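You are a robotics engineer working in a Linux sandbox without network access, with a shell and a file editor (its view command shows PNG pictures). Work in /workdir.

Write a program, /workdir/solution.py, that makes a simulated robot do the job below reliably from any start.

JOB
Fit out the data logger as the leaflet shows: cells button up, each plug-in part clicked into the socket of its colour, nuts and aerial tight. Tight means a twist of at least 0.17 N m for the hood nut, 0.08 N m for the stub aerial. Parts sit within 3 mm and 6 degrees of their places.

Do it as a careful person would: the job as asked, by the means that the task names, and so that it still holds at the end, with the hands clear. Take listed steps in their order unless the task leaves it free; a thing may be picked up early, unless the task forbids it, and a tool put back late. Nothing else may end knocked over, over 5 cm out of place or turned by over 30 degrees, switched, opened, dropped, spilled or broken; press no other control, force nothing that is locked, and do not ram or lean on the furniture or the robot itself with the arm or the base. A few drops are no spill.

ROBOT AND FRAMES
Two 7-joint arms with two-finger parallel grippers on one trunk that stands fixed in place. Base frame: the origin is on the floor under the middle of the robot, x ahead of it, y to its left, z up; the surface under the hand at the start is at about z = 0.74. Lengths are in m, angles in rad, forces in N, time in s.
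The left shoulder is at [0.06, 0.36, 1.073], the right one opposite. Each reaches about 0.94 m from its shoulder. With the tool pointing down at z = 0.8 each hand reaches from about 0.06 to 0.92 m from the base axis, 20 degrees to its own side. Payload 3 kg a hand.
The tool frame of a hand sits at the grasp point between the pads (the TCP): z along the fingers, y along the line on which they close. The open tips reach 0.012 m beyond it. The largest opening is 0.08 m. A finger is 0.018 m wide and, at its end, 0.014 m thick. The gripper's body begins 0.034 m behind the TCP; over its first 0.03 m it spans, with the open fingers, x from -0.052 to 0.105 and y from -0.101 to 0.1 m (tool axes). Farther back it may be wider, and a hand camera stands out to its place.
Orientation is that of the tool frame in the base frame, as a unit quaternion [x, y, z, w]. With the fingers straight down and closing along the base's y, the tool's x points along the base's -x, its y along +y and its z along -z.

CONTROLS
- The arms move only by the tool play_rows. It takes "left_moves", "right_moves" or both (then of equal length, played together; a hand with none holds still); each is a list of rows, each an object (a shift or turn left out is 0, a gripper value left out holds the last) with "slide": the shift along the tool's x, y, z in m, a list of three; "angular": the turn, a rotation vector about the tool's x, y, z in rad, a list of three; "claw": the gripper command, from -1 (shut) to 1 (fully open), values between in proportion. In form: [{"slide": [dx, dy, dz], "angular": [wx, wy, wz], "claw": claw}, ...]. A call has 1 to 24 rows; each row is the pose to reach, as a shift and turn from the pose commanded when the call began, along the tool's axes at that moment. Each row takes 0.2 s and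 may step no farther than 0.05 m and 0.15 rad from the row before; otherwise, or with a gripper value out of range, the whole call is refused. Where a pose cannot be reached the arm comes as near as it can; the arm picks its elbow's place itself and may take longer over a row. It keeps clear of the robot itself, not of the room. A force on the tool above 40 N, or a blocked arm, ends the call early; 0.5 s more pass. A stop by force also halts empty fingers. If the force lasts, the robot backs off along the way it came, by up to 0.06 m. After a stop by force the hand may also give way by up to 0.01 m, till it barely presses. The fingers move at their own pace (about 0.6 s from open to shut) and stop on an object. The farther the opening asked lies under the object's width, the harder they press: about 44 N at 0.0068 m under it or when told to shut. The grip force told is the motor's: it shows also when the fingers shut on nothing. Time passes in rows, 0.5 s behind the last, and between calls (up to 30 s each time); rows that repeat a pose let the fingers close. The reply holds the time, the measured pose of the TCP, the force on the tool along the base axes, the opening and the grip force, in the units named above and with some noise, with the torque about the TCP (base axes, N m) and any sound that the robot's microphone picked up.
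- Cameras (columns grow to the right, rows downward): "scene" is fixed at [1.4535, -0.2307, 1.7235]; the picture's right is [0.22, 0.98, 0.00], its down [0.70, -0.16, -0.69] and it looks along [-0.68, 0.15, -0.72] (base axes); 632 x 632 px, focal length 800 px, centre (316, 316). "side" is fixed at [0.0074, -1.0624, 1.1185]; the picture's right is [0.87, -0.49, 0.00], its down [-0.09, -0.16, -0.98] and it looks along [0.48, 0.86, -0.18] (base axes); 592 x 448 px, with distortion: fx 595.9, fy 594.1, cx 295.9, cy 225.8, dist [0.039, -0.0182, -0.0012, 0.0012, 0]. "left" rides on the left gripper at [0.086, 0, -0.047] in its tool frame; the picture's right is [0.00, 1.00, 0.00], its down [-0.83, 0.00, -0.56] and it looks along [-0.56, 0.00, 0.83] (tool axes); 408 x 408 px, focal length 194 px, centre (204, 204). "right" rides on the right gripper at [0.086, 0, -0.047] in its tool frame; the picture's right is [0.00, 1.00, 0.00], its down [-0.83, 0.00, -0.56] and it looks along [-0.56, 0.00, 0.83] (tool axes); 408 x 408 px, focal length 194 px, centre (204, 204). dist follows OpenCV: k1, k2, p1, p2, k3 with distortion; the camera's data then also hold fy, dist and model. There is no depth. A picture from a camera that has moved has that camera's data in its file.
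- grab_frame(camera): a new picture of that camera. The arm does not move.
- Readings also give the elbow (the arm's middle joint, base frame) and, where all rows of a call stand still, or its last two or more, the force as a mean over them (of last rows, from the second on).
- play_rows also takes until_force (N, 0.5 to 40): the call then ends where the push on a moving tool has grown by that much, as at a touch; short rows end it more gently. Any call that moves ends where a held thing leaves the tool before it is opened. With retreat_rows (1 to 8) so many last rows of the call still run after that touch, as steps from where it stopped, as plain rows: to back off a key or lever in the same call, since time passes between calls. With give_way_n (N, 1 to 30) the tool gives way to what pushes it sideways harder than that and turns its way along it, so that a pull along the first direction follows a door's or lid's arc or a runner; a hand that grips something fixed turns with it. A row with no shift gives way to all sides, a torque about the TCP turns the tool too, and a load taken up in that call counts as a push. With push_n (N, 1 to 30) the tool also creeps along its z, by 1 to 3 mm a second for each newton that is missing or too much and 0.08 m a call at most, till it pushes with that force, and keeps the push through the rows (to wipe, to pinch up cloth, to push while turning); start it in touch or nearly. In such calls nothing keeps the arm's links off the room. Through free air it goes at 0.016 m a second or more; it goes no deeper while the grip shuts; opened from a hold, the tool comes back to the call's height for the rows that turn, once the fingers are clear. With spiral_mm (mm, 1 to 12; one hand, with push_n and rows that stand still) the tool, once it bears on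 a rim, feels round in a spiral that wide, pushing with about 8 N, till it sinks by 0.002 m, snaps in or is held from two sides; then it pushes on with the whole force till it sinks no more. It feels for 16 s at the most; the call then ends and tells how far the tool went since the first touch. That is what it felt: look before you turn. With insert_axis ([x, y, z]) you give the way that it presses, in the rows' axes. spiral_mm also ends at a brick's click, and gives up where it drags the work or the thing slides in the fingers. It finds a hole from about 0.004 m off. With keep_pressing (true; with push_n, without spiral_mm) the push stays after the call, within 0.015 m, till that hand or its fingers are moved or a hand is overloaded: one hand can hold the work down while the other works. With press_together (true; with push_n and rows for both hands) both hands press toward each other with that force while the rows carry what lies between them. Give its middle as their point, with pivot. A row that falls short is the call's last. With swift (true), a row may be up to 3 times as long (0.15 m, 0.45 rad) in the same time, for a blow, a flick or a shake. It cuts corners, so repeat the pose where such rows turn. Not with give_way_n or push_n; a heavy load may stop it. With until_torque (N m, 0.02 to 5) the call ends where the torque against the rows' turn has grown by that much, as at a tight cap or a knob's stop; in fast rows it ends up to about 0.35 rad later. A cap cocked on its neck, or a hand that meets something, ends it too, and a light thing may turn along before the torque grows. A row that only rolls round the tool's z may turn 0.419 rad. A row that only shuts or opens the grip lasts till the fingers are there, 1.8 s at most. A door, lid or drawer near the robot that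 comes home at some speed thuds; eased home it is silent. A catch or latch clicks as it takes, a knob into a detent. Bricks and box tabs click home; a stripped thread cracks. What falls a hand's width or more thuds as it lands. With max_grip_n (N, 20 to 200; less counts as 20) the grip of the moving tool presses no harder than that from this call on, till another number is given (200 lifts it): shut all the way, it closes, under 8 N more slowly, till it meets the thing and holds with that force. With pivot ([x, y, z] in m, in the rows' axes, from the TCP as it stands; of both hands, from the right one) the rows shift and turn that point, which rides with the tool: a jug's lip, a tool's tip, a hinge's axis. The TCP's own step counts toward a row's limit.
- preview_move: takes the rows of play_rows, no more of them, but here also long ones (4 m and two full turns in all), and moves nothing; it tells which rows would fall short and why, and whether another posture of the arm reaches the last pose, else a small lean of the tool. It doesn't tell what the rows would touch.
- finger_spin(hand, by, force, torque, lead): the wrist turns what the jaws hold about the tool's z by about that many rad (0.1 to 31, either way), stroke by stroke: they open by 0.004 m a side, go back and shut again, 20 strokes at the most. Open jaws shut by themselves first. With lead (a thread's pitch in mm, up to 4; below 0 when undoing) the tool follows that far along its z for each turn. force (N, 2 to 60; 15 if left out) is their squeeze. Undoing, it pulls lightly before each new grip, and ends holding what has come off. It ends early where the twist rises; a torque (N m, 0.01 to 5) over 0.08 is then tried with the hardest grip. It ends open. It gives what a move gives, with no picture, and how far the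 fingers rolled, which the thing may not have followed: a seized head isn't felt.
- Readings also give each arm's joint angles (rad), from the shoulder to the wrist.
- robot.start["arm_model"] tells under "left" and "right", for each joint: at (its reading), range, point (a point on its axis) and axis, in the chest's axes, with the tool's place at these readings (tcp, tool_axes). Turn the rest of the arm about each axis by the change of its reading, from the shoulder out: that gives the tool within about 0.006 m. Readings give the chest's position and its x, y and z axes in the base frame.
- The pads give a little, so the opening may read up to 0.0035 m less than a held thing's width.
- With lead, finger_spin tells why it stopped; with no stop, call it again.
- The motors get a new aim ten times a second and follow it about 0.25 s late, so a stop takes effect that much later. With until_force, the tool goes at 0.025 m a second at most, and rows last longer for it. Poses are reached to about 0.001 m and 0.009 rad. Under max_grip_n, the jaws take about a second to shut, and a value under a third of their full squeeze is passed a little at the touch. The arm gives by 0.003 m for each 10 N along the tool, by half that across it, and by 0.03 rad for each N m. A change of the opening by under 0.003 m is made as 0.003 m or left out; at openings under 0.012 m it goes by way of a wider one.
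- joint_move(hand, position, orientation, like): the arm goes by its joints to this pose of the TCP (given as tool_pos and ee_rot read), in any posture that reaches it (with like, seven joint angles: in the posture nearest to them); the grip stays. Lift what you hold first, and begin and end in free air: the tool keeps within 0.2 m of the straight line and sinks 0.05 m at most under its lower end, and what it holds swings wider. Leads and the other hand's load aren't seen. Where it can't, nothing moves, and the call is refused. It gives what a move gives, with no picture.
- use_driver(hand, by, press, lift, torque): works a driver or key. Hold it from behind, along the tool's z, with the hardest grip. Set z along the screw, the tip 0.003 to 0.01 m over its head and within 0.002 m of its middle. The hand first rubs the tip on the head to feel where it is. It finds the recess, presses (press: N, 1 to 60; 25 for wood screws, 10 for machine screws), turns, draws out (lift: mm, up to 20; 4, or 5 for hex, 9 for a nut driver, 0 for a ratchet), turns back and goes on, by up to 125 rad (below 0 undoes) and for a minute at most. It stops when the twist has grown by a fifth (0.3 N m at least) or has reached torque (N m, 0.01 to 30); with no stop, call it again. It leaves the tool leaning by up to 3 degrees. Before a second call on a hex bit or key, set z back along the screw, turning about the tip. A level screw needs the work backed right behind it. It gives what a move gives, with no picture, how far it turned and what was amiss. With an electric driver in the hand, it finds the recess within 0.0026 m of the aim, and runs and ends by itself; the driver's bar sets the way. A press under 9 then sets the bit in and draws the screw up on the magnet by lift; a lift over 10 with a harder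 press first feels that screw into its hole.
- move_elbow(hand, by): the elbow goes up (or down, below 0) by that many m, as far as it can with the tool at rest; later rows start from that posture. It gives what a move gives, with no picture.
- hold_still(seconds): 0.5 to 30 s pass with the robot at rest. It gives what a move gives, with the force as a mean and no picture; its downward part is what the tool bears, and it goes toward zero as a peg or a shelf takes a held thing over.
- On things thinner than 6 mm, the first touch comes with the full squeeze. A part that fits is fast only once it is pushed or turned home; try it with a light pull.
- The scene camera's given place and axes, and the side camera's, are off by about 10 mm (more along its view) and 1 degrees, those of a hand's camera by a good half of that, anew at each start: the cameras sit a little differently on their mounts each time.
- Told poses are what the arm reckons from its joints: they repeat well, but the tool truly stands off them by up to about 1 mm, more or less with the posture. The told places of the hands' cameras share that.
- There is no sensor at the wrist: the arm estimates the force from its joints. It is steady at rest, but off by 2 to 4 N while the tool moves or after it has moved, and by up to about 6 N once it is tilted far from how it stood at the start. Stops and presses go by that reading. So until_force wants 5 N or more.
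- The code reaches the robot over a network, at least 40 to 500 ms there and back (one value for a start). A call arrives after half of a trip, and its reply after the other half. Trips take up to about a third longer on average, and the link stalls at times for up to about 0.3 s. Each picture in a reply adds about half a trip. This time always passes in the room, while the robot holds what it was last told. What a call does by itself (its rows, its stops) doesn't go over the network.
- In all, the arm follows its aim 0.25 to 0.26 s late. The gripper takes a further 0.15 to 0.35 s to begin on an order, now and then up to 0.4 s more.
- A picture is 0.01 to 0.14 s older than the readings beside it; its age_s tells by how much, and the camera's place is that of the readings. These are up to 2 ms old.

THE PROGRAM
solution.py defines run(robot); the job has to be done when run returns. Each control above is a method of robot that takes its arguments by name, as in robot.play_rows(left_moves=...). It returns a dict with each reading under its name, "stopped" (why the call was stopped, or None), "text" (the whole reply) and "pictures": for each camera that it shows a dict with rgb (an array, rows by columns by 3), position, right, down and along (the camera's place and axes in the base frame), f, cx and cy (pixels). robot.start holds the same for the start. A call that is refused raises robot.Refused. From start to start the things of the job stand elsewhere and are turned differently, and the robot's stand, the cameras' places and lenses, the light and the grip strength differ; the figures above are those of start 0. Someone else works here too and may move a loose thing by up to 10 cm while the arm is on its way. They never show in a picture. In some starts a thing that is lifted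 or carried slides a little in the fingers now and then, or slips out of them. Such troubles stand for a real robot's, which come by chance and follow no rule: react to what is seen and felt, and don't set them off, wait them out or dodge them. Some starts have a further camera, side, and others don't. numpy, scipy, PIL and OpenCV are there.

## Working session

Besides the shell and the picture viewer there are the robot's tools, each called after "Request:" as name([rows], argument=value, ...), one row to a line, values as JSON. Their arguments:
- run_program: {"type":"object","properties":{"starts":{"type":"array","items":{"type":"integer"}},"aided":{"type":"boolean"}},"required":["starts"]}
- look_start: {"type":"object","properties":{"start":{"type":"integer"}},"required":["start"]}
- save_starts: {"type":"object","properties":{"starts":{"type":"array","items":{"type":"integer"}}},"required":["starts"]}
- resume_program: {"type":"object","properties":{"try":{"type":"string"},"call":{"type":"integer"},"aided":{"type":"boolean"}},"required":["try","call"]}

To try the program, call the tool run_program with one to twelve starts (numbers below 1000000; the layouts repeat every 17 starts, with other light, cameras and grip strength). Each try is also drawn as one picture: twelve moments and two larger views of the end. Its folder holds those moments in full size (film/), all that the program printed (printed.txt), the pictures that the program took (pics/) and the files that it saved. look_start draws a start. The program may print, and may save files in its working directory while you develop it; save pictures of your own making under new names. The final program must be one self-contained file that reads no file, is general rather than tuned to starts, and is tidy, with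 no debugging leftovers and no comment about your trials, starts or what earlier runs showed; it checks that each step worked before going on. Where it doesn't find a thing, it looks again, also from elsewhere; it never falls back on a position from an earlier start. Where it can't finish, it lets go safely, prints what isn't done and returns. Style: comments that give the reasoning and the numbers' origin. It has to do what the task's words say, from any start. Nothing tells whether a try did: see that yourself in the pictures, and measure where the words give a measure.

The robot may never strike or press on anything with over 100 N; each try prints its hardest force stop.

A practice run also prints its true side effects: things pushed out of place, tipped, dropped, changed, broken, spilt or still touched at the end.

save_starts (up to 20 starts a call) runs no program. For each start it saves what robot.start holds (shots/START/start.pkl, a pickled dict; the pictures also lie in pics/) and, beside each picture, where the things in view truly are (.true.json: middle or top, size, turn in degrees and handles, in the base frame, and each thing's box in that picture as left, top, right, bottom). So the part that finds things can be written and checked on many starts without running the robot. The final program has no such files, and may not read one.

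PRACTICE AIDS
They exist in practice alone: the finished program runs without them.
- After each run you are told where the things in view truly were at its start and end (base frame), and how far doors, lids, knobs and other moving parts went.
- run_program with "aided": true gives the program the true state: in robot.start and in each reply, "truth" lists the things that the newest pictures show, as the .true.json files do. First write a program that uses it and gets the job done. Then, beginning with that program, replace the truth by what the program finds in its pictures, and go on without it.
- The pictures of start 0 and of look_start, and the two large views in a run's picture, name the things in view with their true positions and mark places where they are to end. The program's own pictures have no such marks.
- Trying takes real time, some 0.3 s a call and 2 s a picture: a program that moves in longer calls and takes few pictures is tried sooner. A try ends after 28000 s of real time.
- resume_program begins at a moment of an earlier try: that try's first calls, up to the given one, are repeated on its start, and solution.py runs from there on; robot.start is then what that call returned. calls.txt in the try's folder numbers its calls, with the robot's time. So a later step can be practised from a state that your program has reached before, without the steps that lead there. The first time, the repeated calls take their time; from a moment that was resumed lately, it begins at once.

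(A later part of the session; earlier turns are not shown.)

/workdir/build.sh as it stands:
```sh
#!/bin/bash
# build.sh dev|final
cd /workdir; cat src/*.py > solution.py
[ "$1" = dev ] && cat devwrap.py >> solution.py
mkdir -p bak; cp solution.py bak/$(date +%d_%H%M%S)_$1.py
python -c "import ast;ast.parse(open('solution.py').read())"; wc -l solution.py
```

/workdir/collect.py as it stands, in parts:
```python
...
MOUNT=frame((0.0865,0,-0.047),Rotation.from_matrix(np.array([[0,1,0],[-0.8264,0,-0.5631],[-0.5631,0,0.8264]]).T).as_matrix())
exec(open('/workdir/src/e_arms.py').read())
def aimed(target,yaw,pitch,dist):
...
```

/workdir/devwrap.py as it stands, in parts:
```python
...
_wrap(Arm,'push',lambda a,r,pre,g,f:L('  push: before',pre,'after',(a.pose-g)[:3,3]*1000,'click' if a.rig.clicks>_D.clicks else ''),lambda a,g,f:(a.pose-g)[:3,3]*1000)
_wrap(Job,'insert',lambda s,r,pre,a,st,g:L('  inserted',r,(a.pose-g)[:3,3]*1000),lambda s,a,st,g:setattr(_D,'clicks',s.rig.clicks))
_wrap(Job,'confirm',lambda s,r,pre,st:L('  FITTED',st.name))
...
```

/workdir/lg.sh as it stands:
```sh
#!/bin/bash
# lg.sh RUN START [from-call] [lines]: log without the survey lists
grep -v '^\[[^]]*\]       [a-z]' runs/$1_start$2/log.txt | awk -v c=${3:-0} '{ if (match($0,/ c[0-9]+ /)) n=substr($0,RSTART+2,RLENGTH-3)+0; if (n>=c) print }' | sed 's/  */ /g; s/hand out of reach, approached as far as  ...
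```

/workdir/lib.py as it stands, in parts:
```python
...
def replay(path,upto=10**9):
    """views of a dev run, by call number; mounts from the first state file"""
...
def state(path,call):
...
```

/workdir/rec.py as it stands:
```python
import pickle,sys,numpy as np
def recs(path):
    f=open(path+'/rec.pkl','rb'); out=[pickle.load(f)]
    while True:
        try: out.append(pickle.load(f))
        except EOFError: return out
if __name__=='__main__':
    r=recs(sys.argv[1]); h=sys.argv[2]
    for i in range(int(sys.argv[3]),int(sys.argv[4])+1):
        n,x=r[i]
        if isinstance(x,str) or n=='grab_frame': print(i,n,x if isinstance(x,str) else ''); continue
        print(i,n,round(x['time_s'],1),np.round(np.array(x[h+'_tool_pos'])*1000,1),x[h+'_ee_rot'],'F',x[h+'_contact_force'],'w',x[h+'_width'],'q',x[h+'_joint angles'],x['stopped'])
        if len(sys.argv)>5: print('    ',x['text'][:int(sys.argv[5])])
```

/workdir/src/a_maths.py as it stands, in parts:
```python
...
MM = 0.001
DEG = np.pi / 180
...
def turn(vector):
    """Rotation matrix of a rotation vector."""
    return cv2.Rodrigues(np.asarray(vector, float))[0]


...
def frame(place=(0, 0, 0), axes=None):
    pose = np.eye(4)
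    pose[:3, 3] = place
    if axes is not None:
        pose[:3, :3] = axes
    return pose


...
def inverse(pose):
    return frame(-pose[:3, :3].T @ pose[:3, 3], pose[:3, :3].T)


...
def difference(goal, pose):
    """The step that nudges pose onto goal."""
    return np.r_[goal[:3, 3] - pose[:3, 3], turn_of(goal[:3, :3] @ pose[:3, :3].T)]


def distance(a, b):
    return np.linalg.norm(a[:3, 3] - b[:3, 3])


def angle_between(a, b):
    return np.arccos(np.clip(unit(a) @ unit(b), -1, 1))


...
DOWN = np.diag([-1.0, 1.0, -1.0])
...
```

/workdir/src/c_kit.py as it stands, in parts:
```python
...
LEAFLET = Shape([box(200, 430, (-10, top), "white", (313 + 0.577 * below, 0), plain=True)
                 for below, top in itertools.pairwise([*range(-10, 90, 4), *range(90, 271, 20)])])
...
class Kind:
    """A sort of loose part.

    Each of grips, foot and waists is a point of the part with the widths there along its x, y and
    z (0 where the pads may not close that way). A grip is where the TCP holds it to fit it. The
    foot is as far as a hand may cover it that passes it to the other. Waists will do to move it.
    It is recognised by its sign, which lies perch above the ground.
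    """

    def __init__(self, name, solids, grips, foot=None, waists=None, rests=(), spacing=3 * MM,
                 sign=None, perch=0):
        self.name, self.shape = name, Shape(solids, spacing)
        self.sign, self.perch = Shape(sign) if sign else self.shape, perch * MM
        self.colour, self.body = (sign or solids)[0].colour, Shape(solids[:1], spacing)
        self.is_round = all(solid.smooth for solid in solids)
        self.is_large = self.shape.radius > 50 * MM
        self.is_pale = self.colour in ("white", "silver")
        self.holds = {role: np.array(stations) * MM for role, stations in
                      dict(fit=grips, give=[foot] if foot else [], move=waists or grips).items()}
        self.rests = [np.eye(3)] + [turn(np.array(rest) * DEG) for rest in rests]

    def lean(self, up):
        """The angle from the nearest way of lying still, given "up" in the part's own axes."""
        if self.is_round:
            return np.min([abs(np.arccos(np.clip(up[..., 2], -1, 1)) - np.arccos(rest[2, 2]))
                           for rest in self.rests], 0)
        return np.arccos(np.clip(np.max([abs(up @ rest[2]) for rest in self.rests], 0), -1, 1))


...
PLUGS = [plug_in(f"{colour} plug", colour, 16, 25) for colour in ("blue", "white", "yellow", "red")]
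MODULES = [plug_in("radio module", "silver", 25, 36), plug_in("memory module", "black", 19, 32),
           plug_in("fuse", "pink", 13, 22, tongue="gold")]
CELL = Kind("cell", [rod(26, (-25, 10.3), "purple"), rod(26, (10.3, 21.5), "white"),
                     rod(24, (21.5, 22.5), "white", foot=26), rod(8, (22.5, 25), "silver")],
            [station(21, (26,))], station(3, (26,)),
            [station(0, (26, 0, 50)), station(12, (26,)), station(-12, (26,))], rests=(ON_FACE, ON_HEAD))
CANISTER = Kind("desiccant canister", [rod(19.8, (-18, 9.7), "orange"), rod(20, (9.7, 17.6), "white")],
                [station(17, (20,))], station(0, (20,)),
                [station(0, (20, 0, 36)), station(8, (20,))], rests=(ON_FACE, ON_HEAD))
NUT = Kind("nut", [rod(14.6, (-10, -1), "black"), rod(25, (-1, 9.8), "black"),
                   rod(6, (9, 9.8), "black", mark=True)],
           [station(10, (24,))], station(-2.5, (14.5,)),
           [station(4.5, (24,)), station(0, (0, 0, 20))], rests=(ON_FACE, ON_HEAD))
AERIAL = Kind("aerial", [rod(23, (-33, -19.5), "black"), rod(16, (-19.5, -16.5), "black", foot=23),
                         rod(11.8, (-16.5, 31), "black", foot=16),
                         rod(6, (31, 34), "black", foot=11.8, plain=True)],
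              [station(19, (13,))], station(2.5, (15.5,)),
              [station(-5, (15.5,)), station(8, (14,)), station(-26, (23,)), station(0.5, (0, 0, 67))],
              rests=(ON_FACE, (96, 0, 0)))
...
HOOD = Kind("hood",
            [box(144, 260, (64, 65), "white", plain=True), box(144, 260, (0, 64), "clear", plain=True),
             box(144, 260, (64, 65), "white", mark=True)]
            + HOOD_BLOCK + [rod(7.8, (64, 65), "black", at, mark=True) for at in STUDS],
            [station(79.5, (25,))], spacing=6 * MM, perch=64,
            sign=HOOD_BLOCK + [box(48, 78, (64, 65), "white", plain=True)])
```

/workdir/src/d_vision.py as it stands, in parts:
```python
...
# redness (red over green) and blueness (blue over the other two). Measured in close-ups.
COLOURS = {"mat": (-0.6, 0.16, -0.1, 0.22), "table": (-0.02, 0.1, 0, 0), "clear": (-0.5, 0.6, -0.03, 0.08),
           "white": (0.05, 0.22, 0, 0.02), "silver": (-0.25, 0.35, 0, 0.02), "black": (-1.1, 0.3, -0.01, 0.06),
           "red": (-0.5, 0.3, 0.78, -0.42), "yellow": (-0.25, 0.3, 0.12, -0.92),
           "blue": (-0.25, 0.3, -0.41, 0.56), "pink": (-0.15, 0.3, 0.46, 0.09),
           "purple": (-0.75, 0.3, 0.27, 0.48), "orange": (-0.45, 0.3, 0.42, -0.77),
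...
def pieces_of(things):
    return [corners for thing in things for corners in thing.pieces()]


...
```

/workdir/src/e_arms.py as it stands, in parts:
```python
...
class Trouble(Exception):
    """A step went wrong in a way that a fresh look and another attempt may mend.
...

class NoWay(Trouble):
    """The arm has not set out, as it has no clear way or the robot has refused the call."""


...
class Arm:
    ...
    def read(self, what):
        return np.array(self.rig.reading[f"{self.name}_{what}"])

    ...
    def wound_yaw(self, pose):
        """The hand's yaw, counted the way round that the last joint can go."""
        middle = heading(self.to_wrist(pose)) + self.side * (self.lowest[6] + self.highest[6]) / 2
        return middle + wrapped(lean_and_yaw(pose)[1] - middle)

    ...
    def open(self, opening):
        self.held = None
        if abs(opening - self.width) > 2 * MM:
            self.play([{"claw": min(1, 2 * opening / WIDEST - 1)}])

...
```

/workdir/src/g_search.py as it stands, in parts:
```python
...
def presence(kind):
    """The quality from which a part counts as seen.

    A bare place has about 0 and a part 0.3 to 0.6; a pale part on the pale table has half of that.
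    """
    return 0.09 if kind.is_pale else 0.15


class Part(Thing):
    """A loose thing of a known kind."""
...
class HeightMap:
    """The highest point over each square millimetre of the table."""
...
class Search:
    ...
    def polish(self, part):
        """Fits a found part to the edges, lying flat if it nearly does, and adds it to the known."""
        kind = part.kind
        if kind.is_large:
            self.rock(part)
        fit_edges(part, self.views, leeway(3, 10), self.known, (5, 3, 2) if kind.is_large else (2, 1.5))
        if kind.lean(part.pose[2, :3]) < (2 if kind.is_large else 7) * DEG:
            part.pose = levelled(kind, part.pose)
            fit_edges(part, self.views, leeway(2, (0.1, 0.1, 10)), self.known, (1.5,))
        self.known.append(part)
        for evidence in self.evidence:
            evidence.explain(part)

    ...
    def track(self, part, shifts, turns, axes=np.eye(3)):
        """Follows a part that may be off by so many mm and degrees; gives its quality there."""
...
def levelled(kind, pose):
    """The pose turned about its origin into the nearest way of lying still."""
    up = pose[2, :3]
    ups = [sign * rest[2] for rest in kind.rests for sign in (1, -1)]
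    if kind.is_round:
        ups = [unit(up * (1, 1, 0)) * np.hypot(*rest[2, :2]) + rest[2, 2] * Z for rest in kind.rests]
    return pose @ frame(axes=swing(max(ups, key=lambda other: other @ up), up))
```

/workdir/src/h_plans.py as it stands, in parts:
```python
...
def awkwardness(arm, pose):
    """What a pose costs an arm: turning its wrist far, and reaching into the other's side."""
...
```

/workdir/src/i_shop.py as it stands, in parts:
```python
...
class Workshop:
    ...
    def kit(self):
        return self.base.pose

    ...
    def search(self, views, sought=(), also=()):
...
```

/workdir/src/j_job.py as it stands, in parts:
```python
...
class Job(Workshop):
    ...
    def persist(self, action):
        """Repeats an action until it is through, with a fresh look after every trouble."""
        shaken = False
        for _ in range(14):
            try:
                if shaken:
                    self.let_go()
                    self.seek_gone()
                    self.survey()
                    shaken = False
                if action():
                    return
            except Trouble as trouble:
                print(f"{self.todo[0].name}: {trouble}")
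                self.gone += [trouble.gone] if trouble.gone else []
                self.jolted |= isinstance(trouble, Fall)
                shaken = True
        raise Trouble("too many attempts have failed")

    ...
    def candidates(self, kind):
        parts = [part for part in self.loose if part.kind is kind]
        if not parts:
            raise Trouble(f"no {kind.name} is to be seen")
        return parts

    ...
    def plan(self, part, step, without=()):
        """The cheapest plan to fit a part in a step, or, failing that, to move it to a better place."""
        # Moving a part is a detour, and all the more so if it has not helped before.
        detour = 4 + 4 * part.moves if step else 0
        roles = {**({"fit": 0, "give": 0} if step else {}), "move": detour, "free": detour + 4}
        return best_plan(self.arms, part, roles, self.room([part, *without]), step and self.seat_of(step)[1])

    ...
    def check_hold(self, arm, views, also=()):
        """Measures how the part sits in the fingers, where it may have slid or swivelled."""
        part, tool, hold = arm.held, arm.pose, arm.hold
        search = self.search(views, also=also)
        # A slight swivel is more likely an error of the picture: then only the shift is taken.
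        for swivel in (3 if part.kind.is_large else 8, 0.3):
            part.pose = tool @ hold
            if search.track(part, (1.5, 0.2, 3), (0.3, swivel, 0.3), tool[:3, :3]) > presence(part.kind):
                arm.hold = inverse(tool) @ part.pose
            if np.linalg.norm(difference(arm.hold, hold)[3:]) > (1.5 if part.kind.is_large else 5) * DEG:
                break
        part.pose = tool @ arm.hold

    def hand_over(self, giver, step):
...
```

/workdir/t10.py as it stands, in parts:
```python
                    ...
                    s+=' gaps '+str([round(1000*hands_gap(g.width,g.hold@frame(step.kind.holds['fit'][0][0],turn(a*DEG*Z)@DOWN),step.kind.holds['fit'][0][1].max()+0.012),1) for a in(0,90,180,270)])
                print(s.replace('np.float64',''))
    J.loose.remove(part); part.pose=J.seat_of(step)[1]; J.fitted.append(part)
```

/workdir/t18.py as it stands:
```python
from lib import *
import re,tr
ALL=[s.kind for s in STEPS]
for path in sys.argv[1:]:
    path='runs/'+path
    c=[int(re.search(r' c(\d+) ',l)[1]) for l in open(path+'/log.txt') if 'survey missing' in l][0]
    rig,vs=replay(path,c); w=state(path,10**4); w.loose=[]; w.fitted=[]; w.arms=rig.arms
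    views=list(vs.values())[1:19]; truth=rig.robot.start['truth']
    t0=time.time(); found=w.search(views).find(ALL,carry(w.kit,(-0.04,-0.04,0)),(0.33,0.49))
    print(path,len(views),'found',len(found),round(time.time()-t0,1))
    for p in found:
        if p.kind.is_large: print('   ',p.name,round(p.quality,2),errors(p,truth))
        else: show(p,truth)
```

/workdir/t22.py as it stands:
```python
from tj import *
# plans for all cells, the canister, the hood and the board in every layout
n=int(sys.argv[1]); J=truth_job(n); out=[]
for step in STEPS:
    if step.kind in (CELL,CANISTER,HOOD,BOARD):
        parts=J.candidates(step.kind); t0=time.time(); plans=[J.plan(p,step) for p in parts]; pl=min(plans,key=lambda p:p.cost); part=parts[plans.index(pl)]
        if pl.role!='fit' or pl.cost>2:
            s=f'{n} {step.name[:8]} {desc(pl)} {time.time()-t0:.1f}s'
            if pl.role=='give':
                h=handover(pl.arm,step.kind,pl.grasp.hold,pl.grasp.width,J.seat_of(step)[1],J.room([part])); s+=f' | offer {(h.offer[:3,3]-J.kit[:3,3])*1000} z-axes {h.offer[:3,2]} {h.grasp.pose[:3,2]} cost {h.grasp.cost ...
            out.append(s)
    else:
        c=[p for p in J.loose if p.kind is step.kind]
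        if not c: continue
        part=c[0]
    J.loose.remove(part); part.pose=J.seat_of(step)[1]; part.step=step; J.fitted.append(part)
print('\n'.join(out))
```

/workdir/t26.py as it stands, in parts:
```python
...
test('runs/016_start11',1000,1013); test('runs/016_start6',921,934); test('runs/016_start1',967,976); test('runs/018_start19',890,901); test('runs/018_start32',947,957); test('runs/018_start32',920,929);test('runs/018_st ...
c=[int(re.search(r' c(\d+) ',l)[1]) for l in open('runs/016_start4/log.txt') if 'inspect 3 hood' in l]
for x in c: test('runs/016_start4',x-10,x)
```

```bash
cd /workdir && cat > t27.py <<'EOF'
from lib import *
import re
# in-hand swivel: quality with and without
for path in sys.argv[1:]:
    path='runs/'+path
    L=open(path+'/log.txt').read().split('\n')
    cases=[]
    for i,l in enumerate(L):
        m=re.search(r' c(\d+) p\d+\] +track (.*?) moved \[(.*?)\] q ([\d.]+)',l)
        if not m: continue
        kind=[k for k in PLUGS+MODULES+[AERIAL] if k.name==m[2]]
        if not kind: continue
        d=np.array(m[3].split(),float)
        if abs(d[4])>=5 and any('inserted' in x or 'call play_rows' in x or 'push' in x for x in L[i+1:i+3]): cases.append((int(m[1]),kind[0],d,float(m[4])))
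    if not cases: continue
    rig,vs=replay(path,max(c[0] for c in cases))
    for c,kind,d,q in cases:
        if c not in vs: continue
        v=vs[c]; w=state(path,c); w.arms=rig.arms
        if angle_between(v.tool[:3,2],-Z)>25*DEG or v.tool[2,3]>0.95: continue
        w.loose=[p for p in w.loose if p.kind is not kind]
        point,widths=kind.holds['fit'][0]
        hold=inverse(frame(point,DOWN))
        part=Part(kind,v.tool@hold); s=w.search([v]); out=[]
        for sw in (8,0.3):
            part.pose=v.tool@hold
            qq=s.track(part,(1.5,0.2,3),(0.3,sw,0.3),v.tool[:3,:3])
            dd=difference(inverse(v.tool)@part.pose,hold)
            out.append(f'q {qq:.2f} {dd[[0,2]]*1000} {dd[4]/DEG:.0f}')
        print(path[5:],c,kind.name[:8],'log',d[[0,2,4]],q,'|',' | '.join(out),flush=True)
EOF
(python t27.py 015_start{0,2,5,9,12,13} 016_start{1,10,11} 018_start{17,19} > v/o1.txt 2>&1 &  python t27.py 016_start{12,4,6,7,8} 018_start{20,22,26,30,31,32} > v/o2.txt 2>&1; wait); cat v/o1.txt v/o2.txt
```

```text
015_start0 852 aerial log [ 2.2  0.7 -5.8] 0.5 | q 0.51 [2.2  0.69] -6 | q 0.47 [-0.02 -0.31] -0
015_start2 835 fuse log [-1.1 -7.2  8.7] 0.01 | q 0.04 [-2.55 -6.15] 12 | q 0.02 [-0.99 -8.14] -0
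015_start5 998 aerial log [ 1.4  1.6 -5.4] 0.53 | q 0.50 [1.35 1.63] -6 | q 0.46 [-0.73  0.95] -0
015_start9 875 aerial log [ 0.9  2.7 -5.6] 0.48 | q 0.50 [-1.34  1.31] 3 | q 0.50 [-0.8   1.27] 0
016_start10 1048 aerial log [ 2.3 -0.7 -7. ] 0.5 | q 0.47 [-0.65 -1.71] 1 | q 0.47 [-0.34 -1.88] 0
018_start19 1153 aerial log [ 1.9 -0.5 -6. ] 0.5 | q 0.47 [ 1.89 -0.52] -6 | q 0.44 [ 0.02 -2.1 ] 0
016_start12 603 yellow p log [-1.4  2.6 18.3] 0.34 | q 0.34 [-2.05  2.23] 11 | q 0.40 [-1.82  0.86] -0
016_start4 994 aerial log [ 2.8  1.4 -5.2] 0.49 | q 0.47 [1.96 0.98] -3 | q 0.48 [1.38 0.19] 0
016_start7 1087 aerial log [ 2.5 -0.  -5.7] 0.47 | q 0.46 [ 0.94 -1.02] -1 | q 0.46 [ 0.54 -0.94] 0
016_start8 819 aerial log [ 2.2  0.  -5.3] 0.49 | q 0.49 [-0.03  0.54] -3 | q 0.46 [-0.67 -0.14] 0
018_start26 765 memory m log [ 1.1 -0.9  8.5] 0.53 | q 0.53 [ 0.42 -0.01] -1 | q 0.54 [0.31 0.07] -0
018_start30 362 blue plu log [0.5 0.5 5.1] 0.23 | q 0.27 [0.59 0.52] 5 | q 0.30 [-0.81  1.3 ] 0
018_start30 888 aerial log [-0.9 -0.9  6.8] 0.43 | q 0.33 [2.77 3.02] 3 | q 0.29 [ 1.67 -0.  ] 0
018_start30 931 aerial log [ 1.9  0.1 -6.3] 0.5 | q 0.47 [1.68 0.21] -6 | q 0.45 [-0.42 -0.73] 0
018_start31 531 white pl log [-1.7  1.9 13.8] 0.2 | q 0.03 [ 0.64 -9.04] 28 | q -0.03 [ -1.7  -10.89] 0
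```

```bash
cd /workdir && W=220 ./lg.sh 016 11 725 22; W=220 ./lg.sh 018 31 520 12
```

```text
[1257.6 c727 p138] inspect 3 radio module [ 628.5 -280.7 755.5] q 0.16 ERR [ 0.5 -2.7 3.5] tilt 63/80 moved 4.1
[1257.6 c727 p138] pick radio module right move cost 5.0/0.9 yaw -27 lean 0 w 25/34 at [ 621.2 -278.5 764.8]
[1265.0 c731 p139] track radio module moved [ 0. -0.5 -0. -0. 0. 0.9] q 0.26 ERR [ 0.5 -3.3 3.5] tilt 63/80
[1285.5 c742 p140] track radio module moved [ -0.8 0.2 4.6 -0.1 -23.4 0.1] q 0.20 ERR [ 0.2 2.2 -1.1] tilt 113/118
[1291.0 c744 p140] call play_rows {'until_force': 8} -> stopped in row 2 (right hand): the force on the tool changed by as much as was asked; the commanded pose now lies on the row's line, as far along as the tool got []
[1293.4 c746 p140] parked radio module [420.1 -0. 747.3] q 0.20 ERR [ 0.1 29. -40.7] tilt 90/118
[1293.4 c746 p140] STEP radio module cpu 133
[1310.6 c756 p143] track radio module moved [-0.3 -0.6 -2. -1. 0.3 -0.4] q 0.15 ERR [-0.2 -0.6 -0.7] tilt 91/90
[1310.6 c756 p143] inspect 3 radio module [419.8 -0.6 745.3] q 0.15 ERR [-0.2 -0.6 -0.7] tilt 91/90 moved 2.1
[1310.6 c756 p143] pick radio module right give cost 3.9/2.0 yaw 15 lean 0 w 20/33 at [400.4 -5.7 754.5]
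[1319.2 c760 p144] track radio module moved [ 1.6 1. 0.1 -0. 0. -0.4] q 0.15 ERR [ 1.5 0.4 -0.7] tilt 91/90
[1326.0 c765 p144] REFUSED joint_move it found no way there; nothing moved
[1326.0 c765 p144] args {'hand': 'right', 'position': [0.42, 0.0, 0.87], 'like': [0.6814400598839492, 0.2123044304132336, 0.0268077048755101, 2.4443175326169646, 1.7115988169439864, 0.5744995366221464, -2.427983716104892
[1342.7 c774 p146] track radio module moved [ 1.2 0. -1.4 0.1 1.4 0. ] q 0.50 ERR [ 0. -0.3 -0.3] tilt 47/45
[1342.7 c774 p146] track radio module moved [ 0.7 0.1 -1.3 -0. 0.2 0. ] q 0.50 ERR [-0.1 0. 0.1] tilt 45/45
[1353.0 c780 p146] handed over w 0.0119
[1361.3 c783 p146] TEST DROP radio module [555.6 21.9 832.1]
[1366.2 c786 p146] TROUBLE in travel : the radio module has left the fingers
[1379.0 c796 p149] found 1 of 1 in 3 views
[1379.0 c796 p149] + radio module [573.3 -63.7 762.2] q 0.21 ERR [-1.7 7.3 0.2] tilt 90/90
[1397.6 c806 p152] inspect 3 radio module [575. -70.9 762.3] q 0.16 ERR [-0. 0.1 0.3] tilt 90/90 moved 7.5
[1397.6 c806 p152] STEP radio module cpu 140
[ 833.4 c522 p111] track white plug moved [-0.1 0. 0.1 0. -0. -0.1] q 0.50 ERR [-1.4 -0.6 -0.7] tilt 90/90
[ 846.3 c531 p112] track white plug moved [-1.7 -0. 1.9 0. 13.8 -0. ] q 0.20 ERR [ 0.3 0.1 -3.4] tilt 103/89
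[ 849.5 c533 p112] call play_rows {'until_force': 8} -> stopped in row 2 (right hand): the force on the tool changed by as much as was asked; the commanded pose now lies on the row's line, as far along as the tool got []
[ 851.7 c535 p112] parked white plug [469.5 59.7 744.1] q 0.20 ERR [ -0.5 -2.3 -32.9] tilt 90/89
[ 851.7 c535 p112] STEP white plug cpu 105
[ 865.9 c546 p115] inspect 3 white plug [469.3 60. 745.8] q 0.41 ERR [-0.7 0. -0.2] tilt 90/90 moved 1.8
[ 865.9 c546 p115] pick white plug right give cost 2.1/0.3 yaw 45 lean 0 w 11/24 at [459. 49.6 753.2]
[ 875.6 c551 p116] track white plug moved [-0.7 -1.1 -0.2 0. -0. -0.2] q 0.35 ERR [-1.4 -1.1 -0.3] tilt 90/90
[ 893.6 c563 p118] track white plug moved [-1.2 -0.1 -0.7 -0. 2.6 -0. ] q 0.12 ERR [-0.3 -1.2 -0.3] tilt 48/45
[ 893.6 c563 p118] track white plug moved [-1.1 -0.1 -0.2 -0. 0. -0. ] q 0.13 ERR [-0.3 -0.9 -0.7] tilt 45/45
[ 902.0 c569 p118] handed over w 0.0116
[ 913.7 c576 p119] track white plug moved [-0.9 -0. 0.7 -0.1 1.3 -0. ] q 0.42 ERR [-0.1 -0.6 -0.1] tilt 1/0
```

```bash
cd /workdir && python - <<'EOF'
import re
def sub(f,a,b):
    s=open(f).read(); assert s.count(a)==1,(f,a,s.count(a)); open(f,'w').write(s.replace(a,b))
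sub('src/j_job.py','''        part, tool, hold = arm.held, arm.pose, arm.hold
        search = self.search(views, also=also)
        # A slight swivel is more likely an error of the picture: then only the shift is taken.
        for swivel in (3 if part.kind.is_large else 8, 0.3):
            part.pose = tool @ hold
            if search.track(part, (1.5, 0.2, 3), (0.3, swivel, 0.3), tool[:3, :3]) > presence(part.kind):
                arm.hold = inverse(tool) @ part.pose
            if np.linalg.norm(difference(arm.hold, hold)[3:]) > (1.5 if part.kind.is_large else 5) * DEG:
                break
        part.pose = tool @ arm.hold
''','''        part, tool, hold = arm.held, arm.pose, arm.hold
        search, best = self.search(views, also=also), presence(part.kind)
        # A swivel that is slight, or matches no better than a mere shift, is an error of the picture.
        swivel, least, margin = (3, 1.5, -0.02) if part.kind.is_large else (8, 5, 0.02)
        for swivel, least, margin in ((0.3, 0, 0), (swivel, least, margin)):
            part.pose = tool @ hold
            quality = search.track(part, (1.5, 0.2, 3), (0.3, swivel, 0.3), tool[:3, :3])
            if quality > best + margin and np.linalg.norm(difference(part.pose, tool @ hold)[3:]) >= least * DEG:
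                best, arm.hold = quality, inverse(tool) @ part.pose
        part.pose = tool @ arm.hold
''')
EOF
python chk.py
```

```text
undefined set()
attrs? set()
once []
long 10
```

```bash
cd /workdir && python - <<'EOF'
import re,glob
for p in sorted(glob.glob('runs/01[5-8]*/log.txt')):
    L=open(p).read().split('\n')
    for i,l in enumerate(L):
        m=re.search(r' c(\d+) p\d+\] +track (hood|circuit board) moved \[(.*?)\] q ([-\d.]+)(.*)',l)
        if not m: continue
        d=[float(x) for x in m[3].split()]
        if abs(d[4])>=1.5 and abs(d[3])<0.5 and abs(d[1])<0.6: print(p[5:-8],m[1],m[2],d,m[4],m[5],'||',L[i+1][22:100])
EOF
```

```text
016_start12 857 hood [-0.2, -0.0, -0.2, 0.1, -1.8, 0.3] 0.22   ERR [ 0.4  1.2 -0.5] tilt 2/0 || ush: before [ 0.6 -0.1 -0.1] after [ 0.4 -0.2 -0.1] 
018_start30 313 circuit board [0.2, 0.0, 0.9, 0.1, 2.2, -0.2] 0.41   ERR [-0.5  0.4  1.1] tilt 2/0 || rack circuit board moved [ 0.7 -1.2 -0.6 -0.   0.4  0.5] q 0.44  ERR [-0.2 -0.
018_start31 83 circuit board [3.1, -0.2, 0.5, 0.3, 1.9, 0.0] 0.19   ERR [1.6 2.3 1.2] tilt 2/9 || ll play_rows {'until_force': 8} -> stopped in row 2 (left hand): the force on 
018_start32 943 hood [0.3, 0.0, 7.0, -0.2, -2.2, 0.2] -0.01   ERR [0.1 5.8 9.9] tilt 2/5 || track hood moved [ 1.3 -0.1  7.5 -0.1 -0.6  0.3] q -0.00  ERR [0.  5.5 9.4] ti
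```

```bash
cd /workdir && python - <<'EOF'
def sub(f,a,b):
    s=open(f).read(); assert s.count(a)==1,(f,a,s.count(a)); open(f,'w').write(s.replace(a,b))
sub('src/j_job.py','''        # A swivel that is slight, or matches no better than a mere shift, is an error of the picture.
        swivel, least, margin = (3, 1.5, -0.02) if part.kind.is_large else (8, 5, 0.02)
        for swivel, least, margin in ((0.3, 0, 0), (swivel, least, margin)):
            part.pose = tool @ hold
            quality = search.track(part, (1.5, 0.2, 3), (0.3, swivel, 0.3), tool[:3, :3])
            if quality > best + margin and np.linalg.norm(difference(part.pose, tool @ hold)[3:]) >= least * DEG:
                best, arm.hold = quality, inverse(tool) @ part.pose
''','''        # A swivel that matches hardly better than a mere shift is an error of the picture.
        for swivel, margin in ((0.3, 0), (3 if part.kind.is_large else 8, 0.04)):
            part.pose = tool @ hold
            quality = search.track(part, (1.5, 0.2, 3), (0.3, swivel, 0.3), tool[:3, :3])
            if quality > best + margin:
                best, arm.hold = quality, inverse(tool) @ part.pose
''')
EOF
cat > t28.py <<'EOF'
from lib import *
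import re
# all aims: gain of quality by a swivel
for path in sys.argv[1:]:
    path='runs/'+path
    L=open(path+'/log.txt').read().split('\n')
    cases={}
    for i,l in enumerate(L):
        m=re.search(r' c(\d+) p\d+\] +track (.*?) moved \[(.*?)\] q ([-\d.]+)(.*)',l)
        if not m: continue
        kind=[k for k in PLUGS+MODULES+[AERIAL,CELL,CANISTER,NUT,HOOD] if k.name==m[2]]
        if not kind: continue
        if any('inserted' in x or "{'push_n" in x or 'push:' in x for x in L[i+1:i+3]): cases[int(m[1])]=(kind[0],m[5])
    if not cases: continue
    rig,vs=replay(path,max(cases))
    for c,(kind,err) in cases.items():
        if c not in vs: continue
        v=vs[c]; w=state(path,c); w.arms=rig.arms
        if angle_between(v.tool[:3,2],-Z)>25*DEG: continue
        w.loose=[p for p in w.loose if p.kind is not kind]
        point,widths=kind.holds['fit'][0]
        hold=inverse(frame(point,DOWN if kind is not HOOD else turn(90*DEG*Z)@DOWN))
        part=Part(kind,v.tool@hold); s=w.search([v]); out=[]
        for sw in (0.3,3 if kind.is_large else 8):
            part.pose=v.tool@hold
            qq=s.track(part,(1.5,0.2,3),(0.3,sw,0.3),v.tool[:3,:3])
            dd=difference(inverse(v.tool)@part.pose,hold)
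            out.append((qq,dd[[0,2]]*1000,dd[4]/DEG))
        if out[1][0]>out[0][0]+0.025 or out[0][0]<presence(kind)+0.03: print(path[5:],c,kind.name[:8],[(round(q,2),d,round(a)) for q,d,a in out],err,flush=True)
    print(path,len(cases),flush=True)
EOF
(python t28.py 016_start{1,10,11,4} 018_start{17,19,20,22} > v/o1.txt 2>&1 &  python t28.py 016_start{12,6,7,8} 018_start{26,30,31,32} > v/o2.txt 2>&1; wait); cat v/o1.txt v/o2.txt | sed 's/np.float64//g; s/array//g' | cut -c1-170
```

```text
016_start1 356 cell [((0.37), ([-1.51,  4.81]), 0), ((0.41), ([-0.7 ,  4.19]), -4)]   ERR [ 0.6 -1.8 -0.9] tilt 0/4
runs/016_start1 5
runs/016_start10 9
016_start11 847 radio mo [((0.47), ([-0.2 , -0.44]), 0), ((0.51), ([-0.52,  0.13]), 1)]   ERR [-0.   0.6  0.5] tilt 0/0
runs/016_start11 6
runs/016_start4 9
runs/018_start17 6
runs/018_start19 10
runs/018_start20 10
runs/018_start22 6
016_start12 603 yellow p [((0.4), ([-1.84,  0.87]), 0), ((0.44), ([-0.81,  2.91]), 23)]   ERR [-0.  -0.6 -2.6] tilt 18/1
016_start12 848 hood [((-0.04), ([ 1.66, -4.13]), 0), ((0.15), ([ 1.16, 12.4 ]), -10)]   ERR [ 0.7 -0.  -0.7] tilt 0/0
runs/016_start12 11
runs/016_start6 6
runs/016_start7 9
016_start8 819 aerial [((0.46), ([-0.64, -0.16]), 0), ((0.49), ([ 2.17, -0.01]), -5)]  
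runs/016_start8 8
runs/018_start26 10
runs/018_start30 11
runs/018_start31 8
runs/018_start32 11
```

```bash
cd /workdir && python - <<'EOF'
def sub(f,a,b):
    s=open(f).read(); assert s.count(a)==1,(f,a,s.count(a)); open(f,'w').write(s.replace(a,b))
sub('src/j_job.py','else 8, 0.04)):','else 8, 0.06)):')
sub('src/e_arms.py','''class NoWay(Trouble):''','''class Lost(Trouble):
    """A search of the whole table has not shown a part."""


class NoWay(Trouble):''')
sub('src/j_job.py','''            raise Trouble(f"no {kind.name} is to be seen")''','''            raise Lost(f"no {kind.name} is to be seen")''')
sub('src/j_job.py','''        shaken = False
        for _ in range(14):
            try:''','''        shaken, patience = False, 16
        while patience > 0:
            patience -= 1
            try:''')
sub('src/j_job.py','''                self.jolted |= isinstance(trouble, Fall)
''','''                self.jolted |= isinstance(trouble, Fall)
                patience -= 3 * isinstance(trouble, Lost)   # searches are long, and more of them show no more
''')
sub('src/c_kit.py','''    It is recognised by its sign, which lies perch above the ground.
''','''    It is recognised by its sign, which lies perch above the ground. Its first solid is its body.
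''')
EOF
awk 'length>110{print FILENAME": "FNR": "$0}' src/*.py
```

```text
src/d_vision.py: 8:            "white": (0.05, 0.22, 0, 0.02), "silver": (-0.25, 0.35, 0, 0.02), "black": (-1.1, 0.3, -0.01, 0.06),
src/e_arms.py: 108:         joints = np.array([-self.side * bearing, 0.2, 0, 2, 0, 1, self.side * (self.wound_yaw(pose) - bearing)])
src/e_arms.py: 168:                      angular=[0, 0, 1 * DEG * np.sin(1.5 * angle)]) for angle in np.arange(22) * 4 * np.pi / 22]
src/g_search.py: 205:         self.grounds = floor, HeightMap(kit, pieces_of(thing for thing in known if thing.shape is not LEAFLET))
src/g_search.py: 315:         for _, group in itertools.groupby(sorted((kind for kind in kinds if kind is not HOOD), key=rank), rank):
src/h_plans.py: 191:     options = [(cost + awkwardness(arm, pose @ inverse(hold)), pose) for cost, pose in options if cost < np.inf]
src/h_plans.py: 283:     spots = sorted(((kit[0, 3] - back, y, 0) for back in (0.19, 0.24, 0.29) for y in np.arange(-0.18, 0.23, 0.03)),
src/i_shop.py: 253:         for other, new in sorted(itertools.product(near, found), key=lambda two: distance(two[0].pose, two[1].pose)):
src/j_job.py: 138:         efforts = [self.plan(other, None).cost + 4 + 4 * other.moves + 6 * other.kind.is_large for other in near]
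```

```bash
cd /workdir && python - <<'EOF'
def sub(f,a,b):
    s=open(f).read(); assert s.count(a)==1,(f,a,s.count(a)); open(f,'w').write(s.replace(a,b))
sub('src/d_vision.py','''COLOURS = {"mat": (-0.6, 0.16, -0.1, 0.22), "table": (-0.02, 0.1, 0, 0), "clear": (-0.5, 0.6, -0.03, 0.08),
           "white": (0.05, 0.22, 0, 0.02), "silver": (-0.25, 0.35, 0, 0.02), "black": (-1.1, 0.3, -0.01, 0.06),
''','''COLOURS = {"mat": (-0.6, 0.16, -0.1, 0.22), "table": (-0.02, 0.1, 0, 0),
           "clear": (-0.5, 0.6, -0.03, 0.08), "white": (0.05, 0.22, 0, 0.02),
           "silver": (-0.25, 0.35, 0, 0.02), "black": (-1.1, 0.3, -0.01, 0.06),
''')
sub('src/e_arms.py','''        joints = np.array([-self.side * bearing, 0.2, 0, 2, 0, 1, self.side * (self.wound_yaw(pose) - bearing)])
''','''        roll = self.side * (self.wound_yaw(pose) - bearing)
        joints = np.array([-self.side * bearing, 0.2, 0, 2, 0, 1, roll])
''')
sub('src/e_arms.py','''                     angular=[0, 0, 1 * DEG * np.sin(1.5 * angle)]) for angle in np.arange(22) * 4 * np.pi / 22]
''','''                     angular=[0, 0, 1 * DEG * np.sin(1.5 * angle)])
                for angle in np.arange(22) * 4 * np.pi / 22]
''')
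sub('src/g_search.py','''        self.grounds = floor, HeightMap(kit, pieces_of(thing for thing in known if thing.shape is not LEAFLET))
''','''        roof = HeightMap(kit, pieces_of(thing for thing in known if thing.shape is not LEAFLET))
        self.grounds = floor, roof
''')
sub('src/g_search.py','''        for _, group in itertools.groupby(sorted((kind for kind in kinds if kind is not HOOD), key=rank), rank):
''','''        others = sorted((kind for kind in kinds if kind is not HOOD), key=rank)
        for _, group in itertools.groupby(others, rank):
''')
sub('src/h_plans.py','''    options = [(cost + awkwardness(arm, pose @ inverse(hold)), pose) for cost, pose in options if cost < np.inf]
''','''    options = [(cost + awkwardness(arm, pose @ inverse(hold)), pose)
               for cost, pose in options if cost < np.inf]
''')
sub('src/h_plans.py','''    spots = sorted(((kit[0, 3] - back, y, 0) for back in (0.19, 0.24, 0.29) for y in np.arange(-0.18, 0.23, 0.03)),
''','''    spots = sorted(itertools.product(kit[0, 3] - (0.19, 0.24, 0.29), np.arange(-0.18, 0.23, 0.03), [0]),
''')
sub('src/i_shop.py','''        for other, new in sorted(itertools.product(near, found), key=lambda two: distance(two[0].pose, two[1].pose)):
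''','''        pairs = sorted(itertools.product(near, found), key=lambda pair: distance(pair[0].pose, pair[1].pose))
        for other, new in pairs:
''')
sub('src/j_job.py','''        efforts = [self.plan(other, None).cost + 4 + 4 * other.moves + 6 * other.kind.is_large for other in near]
''','''        efforts = [self.plan(other, None).cost + 4 + 4 * other.moves + 6 * other.kind.is_large
                   for other in near]
''')
EOF
python -c "
import numpy as np
print(np.float64(0.61)-(0.19,0.24))"; python chk.py; cat tj.py | head -40
(python t18.py 018_start{17,19,20,22} 016_start{4,11} > v/o1.txt 2>&1 &  python t18.py 018_start{26,30,31,32} 016_start{1,12} > v/o2.txt 2>&1; wait); cat v/o1.txt v/o2.txt | sed 's/np.float64//g; s/array//g' | cut -c1-150
```

```text
[0.42 0.37]
undefined set()
attrs? set()
once []
long 0
from lib import *
import tr
def truth_job(n):
    """a Job with the layout's true parts (no aerial; flips guessed)"""
    class Rb: start=pickle.load(open(f'/workdir/shots/{n}/start.pkl','rb'))
    J=Job(Rb); T=tr.truth(n); b=[t for t in T if t['name']=='circuit board'][0]['centre']
    J.base=Thing(BASE,frame((b[0]-0.147,b[1],0.75)))
    k=0
    for t in T:
        kind=KN.get(t['name'])
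        if t['name']=='terminal plug': kind=PLUGS[k%4]; k+=1
        if kind is None: continue
        yaw=t['yaw']*DEG+(90*DEG if kind is BOARD else 0)
        axes=turn(yaw*Z)@turn(t['tilt']*DEG*X)
        J.loose.append(Part(kind,frame(np.array(t['centre'])-axes@kind.shape.middle,axes)))
    return J
def desc(p):
    if p is None or p.arm is None: return 'NONE'
    g=p.grasp; l,y=lean_and_yaw(g.pose)
    return f'{p.arm.name[0]} {p.role:4} cost {p.cost:.1f}/{g.cost:.1f} yaw {y/DEG:.0f} lean {l/DEG} w {g.width*1000:.0f}/{g.opening*1000:.0f} at {g.pose[:3,3]*1000}'
runs/018_start17 18 found 16 52.1
    hood 0.44 ((0.5427168639319954), (0.11094522009304206))
    circuit board 0.51 ((0.6843181303503274), (0.118361737724155))
    aerial   [ 705.27 -191.18  783.43] tilt 0 0.33
    white pl [ 4.12 -3.43  1.35] tilt 90/59 dyaw -88 0.16
runs/018_start19 18 found 17 35.8
    hood 0.49 ((0.9530870683684431), (0.03980906733148912))
    circuit board 0.51 ((0.9924326316980143), (0.20575860991841344))
    aerial   [ 767.92 -200.68  758.26] tilt 96 0.32
runs/018_start20 18 found 17 33.0
    hood 0.46 ((1.4035179021302342), (0.21732405169996286))
    circuit board 0.5 ((1.7306970178934524), (2.308742788249207))
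    aerial   [ 718.87 -184.26  758.88] tilt 96 0.38
    radio mo [-1.2   0.04  0.38] tilt 90/90 dyaw -1 0.3
    white pl [ 0.38 -0.14 -0.34] tilt 90/90 dyaw 0 0.28
runs/018_start22 18 found 17 38.0
    hood 0.45 ((0.74436695978573), (0.13983010435807175))
    circuit board 0.49 ((0.9275274998376821), (2.154383862182005))
    aerial   [ 704.07 -190.63  782.6 ] tilt 0 0.39
runs/016_start4 18 found 17 38.8
    hood 0.38 ((1.108571296916758), (0.2224763441978821))
    circuit board 0.46 ((1.1174766838764103), (2.70074846811728))
    aerial   [ 651.51 -261.69  759.56] tilt 96 0.45
    white pl [-1.23 -0.53  0.24] tilt 0/0 dyaw 2 0.21
runs/016_start11 18 found 17 38.4
    hood 0.45 ((0.38456790685914655), (0.18005350162112527))
    circuit board 0.5 ((1.115157518144401), (0.20828858026881744))
    aerial   [ 704.65 -191.59  783.05] tilt 0 0.39
runs/018_start26 18 found 17 50.4
    hood 0.36 ((0.7761309605604056), (0.1440527129652468))
    circuit board 0.51 ((0.2755528954837256), (0.1637438026300129))
    cell     [-0.15  0.18  1.43] tilt 0/0 dyaw 80 0.3
    aerial   [ 625.12 -292.1   759.81] tilt 96 0.36
runs/018_start30 18 found 17 41.2
    hood 0.45 ((0.4224077652861611), (0.30233871729528955))
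    circuit board 0.51 ((1.0308780882766895), (2.3330813048404795))
    aerial   [ 678.94 -222.86  759.46] tilt 96 0.35
    memory m [-0.06 -0.57 -0.09] tilt 90/90 dyaw 0 0.27
runs/018_start31 18 found 17 33.9
    hood 0.47 ((0.6045366083224718), (0.10595563926903254))
    circuit board 0.51 ((1.1046368607791746), (0.1522729754718445))
    aerial   [ 771.19 -224.59  758.9 ] tilt 96 0.43
runs/018_start32 18 found 16 34.6
    hood 0.47 ((2.16912860502012), (0.2018261242482381))
    circuit board 0.52 ((2.5096240262483804), (2.0662937195276254))
    cell     [1.15 2.14 0.72] tilt 0/0 dyaw -13 0.47
    aerial   [697.96 -96.91 761.41] tilt 96 0.4
    nut      [ 1.76  1.87 -0.13] tilt 0/0 dyaw 73 0.44
runs/016_start1 18 found 17 40.2
    hood 0.46 ((0.09955038918448324), (0.12625741524976083))
    circuit board 0.54 ((0.11927655785228335), (0.2901394431526319))
    aerial   [ 627.65 -182.59  759.07] tilt 96 0.41
runs/016_start12 18 found 17 33.7
    hood 0.46 ((0.41372984341459457), (0.04071053508291418))
    circuit board 0.52 ((1.1281440940868355), (2.328559838923035))
    aerial   [ 767.33 -302.13  759.94] tilt 96 0.41
    nut      [-63.3  -11.4    3.08] tilt 180/0 dyaw -67 0.29
```

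```bash
cd /workdir && python - <<'EOF'
def sub(f,a,b):
    s=open(f).read(); assert s.count(a)==1,(f,a,s.count(a)); open(f,'w').write(s.replace(a,b))
sub('src/g_search.py','''        if kind.lean(part.pose[2, :3]) < (2 if kind.is_large else 7) * DEG:
            part.pose = levelled(kind, part.pose)
''','''        level = levelled(kind, part.pose)
        # What could prop one end of a large part up is thicker than 9 mm.
        if kind.lean(part.pose[2, :3]) < 7 * DEG and np.ptp(kind.shape.corners @ (level - part.pose)[2, :3]) < 9 * MM:
            part.pose = level
''')
sub('src/g_search.py','''        # What could prop one end of a large part up is thicker than 9 mm.
        if kind.lean(part.pose[2, :3]) < 7 * DEG and np.ptp(kind.shape.corners @ (level - part.pose)[2, :3]) < 9 * MM:
''','''        rise = np.ptp(kind.shape.corners @ (level - part.pose)[2, :3])
        # Whatever could prop one end of a large part up is thicker than 9 mm.
        if kind.lean(part.pose[2, :3]) < 7 * DEG and rise < 9 * MM:
''')
EOF
(python t18.py 018_start{20,22} 016_start{4,12} > v/o1.txt 2>&1 &  (python t18.py 018_start{30,32}; for n in 0 9 14 16; do python t22.py $n; done) > v/o2.txt 2>&1; wait); cat v/o1.txt v/o2.txt | grep -v -E "aerial|nut " | sed 's/np.float64//g; s/array//g' | cut -c1-250
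```

```text
runs/018_start20 18 found 17 37.5
    hood 0.46 ((1.4055928033390137), (0.21734041748913252))
    circuit board 0.5 ((1.5699278686773845), (0.1517350225014885))
    white pl [ 0.39 -0.15 -0.32] tilt 90/90 dyaw 0 0.27
runs/018_start22 18 found 17 34.6
    hood 0.46 ((0.746030124580545), (0.1416465624137596))
    circuit board 0.49 ((0.9111597348504723), (0.14603863018721433))
runs/016_start4 18 found 17 32.0
    hood 0.37 ((1.1074876562103984), (0.22120573992737835))
    circuit board 0.49 ((1.3160788259980192), (0.1287160693871972))
    white pl [-1.22 -0.54  0.25] tilt 0/0 dyaw 2 0.21
runs/016_start12 18 found 17 27.7
    hood 0.47 ((0.41360272691094285), (0.040507009597058434))
    circuit board 0.52 ((1.0881209758820474), (0.2838549303904587))
runs/018_start30 18 found 17 43.6
    hood 0.44 ((0.4205625295655505), (0.3021775975940345))
    circuit board 0.5 ((0.7464072379139295), (0.318137342315281))
    memory m [-0.06 -0.58 -0.07] tilt 90/90 dyaw 0 0.27
runs/018_start32 18 found 16 30.8
    hood 0.47 ((2.1689845914416486), (0.20193666739122873))
    circuit board 0.51 ((2.5323458758074326), (0.12976080753474484))
    cell     [1.17 2.14 0.73] tilt 0/0 dyaw -13 0.46
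0 cell 4 r move cost 10.5/6.3 yaw 164 lean [-11.03 -38.45   0.  ] w 26/35 at [ 824.9  -214.1   759.89] 2.5s
9 desiccan r give cost 1.8/0.1 yaw 86 lean [0. 0. 0.] w 20/29 at [ 726.39 -352.78  755.5 ] 1.6s | offer [-190.    -40.     68.59] z-axes [ 0.    0.71 -0.71] [ 0.   -0.71 -0.71] cost 1.5
14 cell 1 r give cost 3.2/1.4 yaw 171 lean [ -6.26 -39.51   0.  ] w 26/35 at [ 928.54 -333.18  757.21] 6.8s | offer [-290.    -40.     71.78] z-axes [ 0.04  0.91 -0.42] [ 0.04 -0.91 -0.42] cost 1.2
14 cell 2 r move cost 4.5/0.5 yaw 35 lean [  8.6  -12.29   0.  ] w 26/35 at [816.36 -91.45 789.9 ] 5.3s
14 cell 3 r move cost 4.5/0.5 yaw 34 lean [  8.39 -12.44   0.  ] w 26/35 at [ 851.36 -228.43  789.9 ] 3.5s
14 cell 4 r move cost 5.0/0.8 yaw 25 lean [ 10.57 -22.66   0.  ] w 26/35 at [ 876.85 -104.54  789.72] 1.8s
14 circuit  NONE 5.5s
16 cell 4 l move cost 5.3/1.3 yaw -42 lean [0. 0. 0.] w 26/35 at [723.2  124.32 790.  ] 1.9s
```

```bash
cd /workdir && cat > drops.json <<'EOF'
{"39":{"hood":0.5},"41":{"handover":2},"48":{"handover":1},"37":{"nut 1":0.7,"aerial":0.9},
 "35":{"yellow plug":0.9,"cell 3":0.5},"45":{"circuit board":0.6}}
EOF
rm -f hook.py; ./build.sh dev; rm -rf bak/src_ctx8; cp -r src bak/src_ctx8; free -g | head -2
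```

```text
2399 solution.py
               total        used        free      shared  buff/cache   available
Mem:               3           0           3           0           0           3
```

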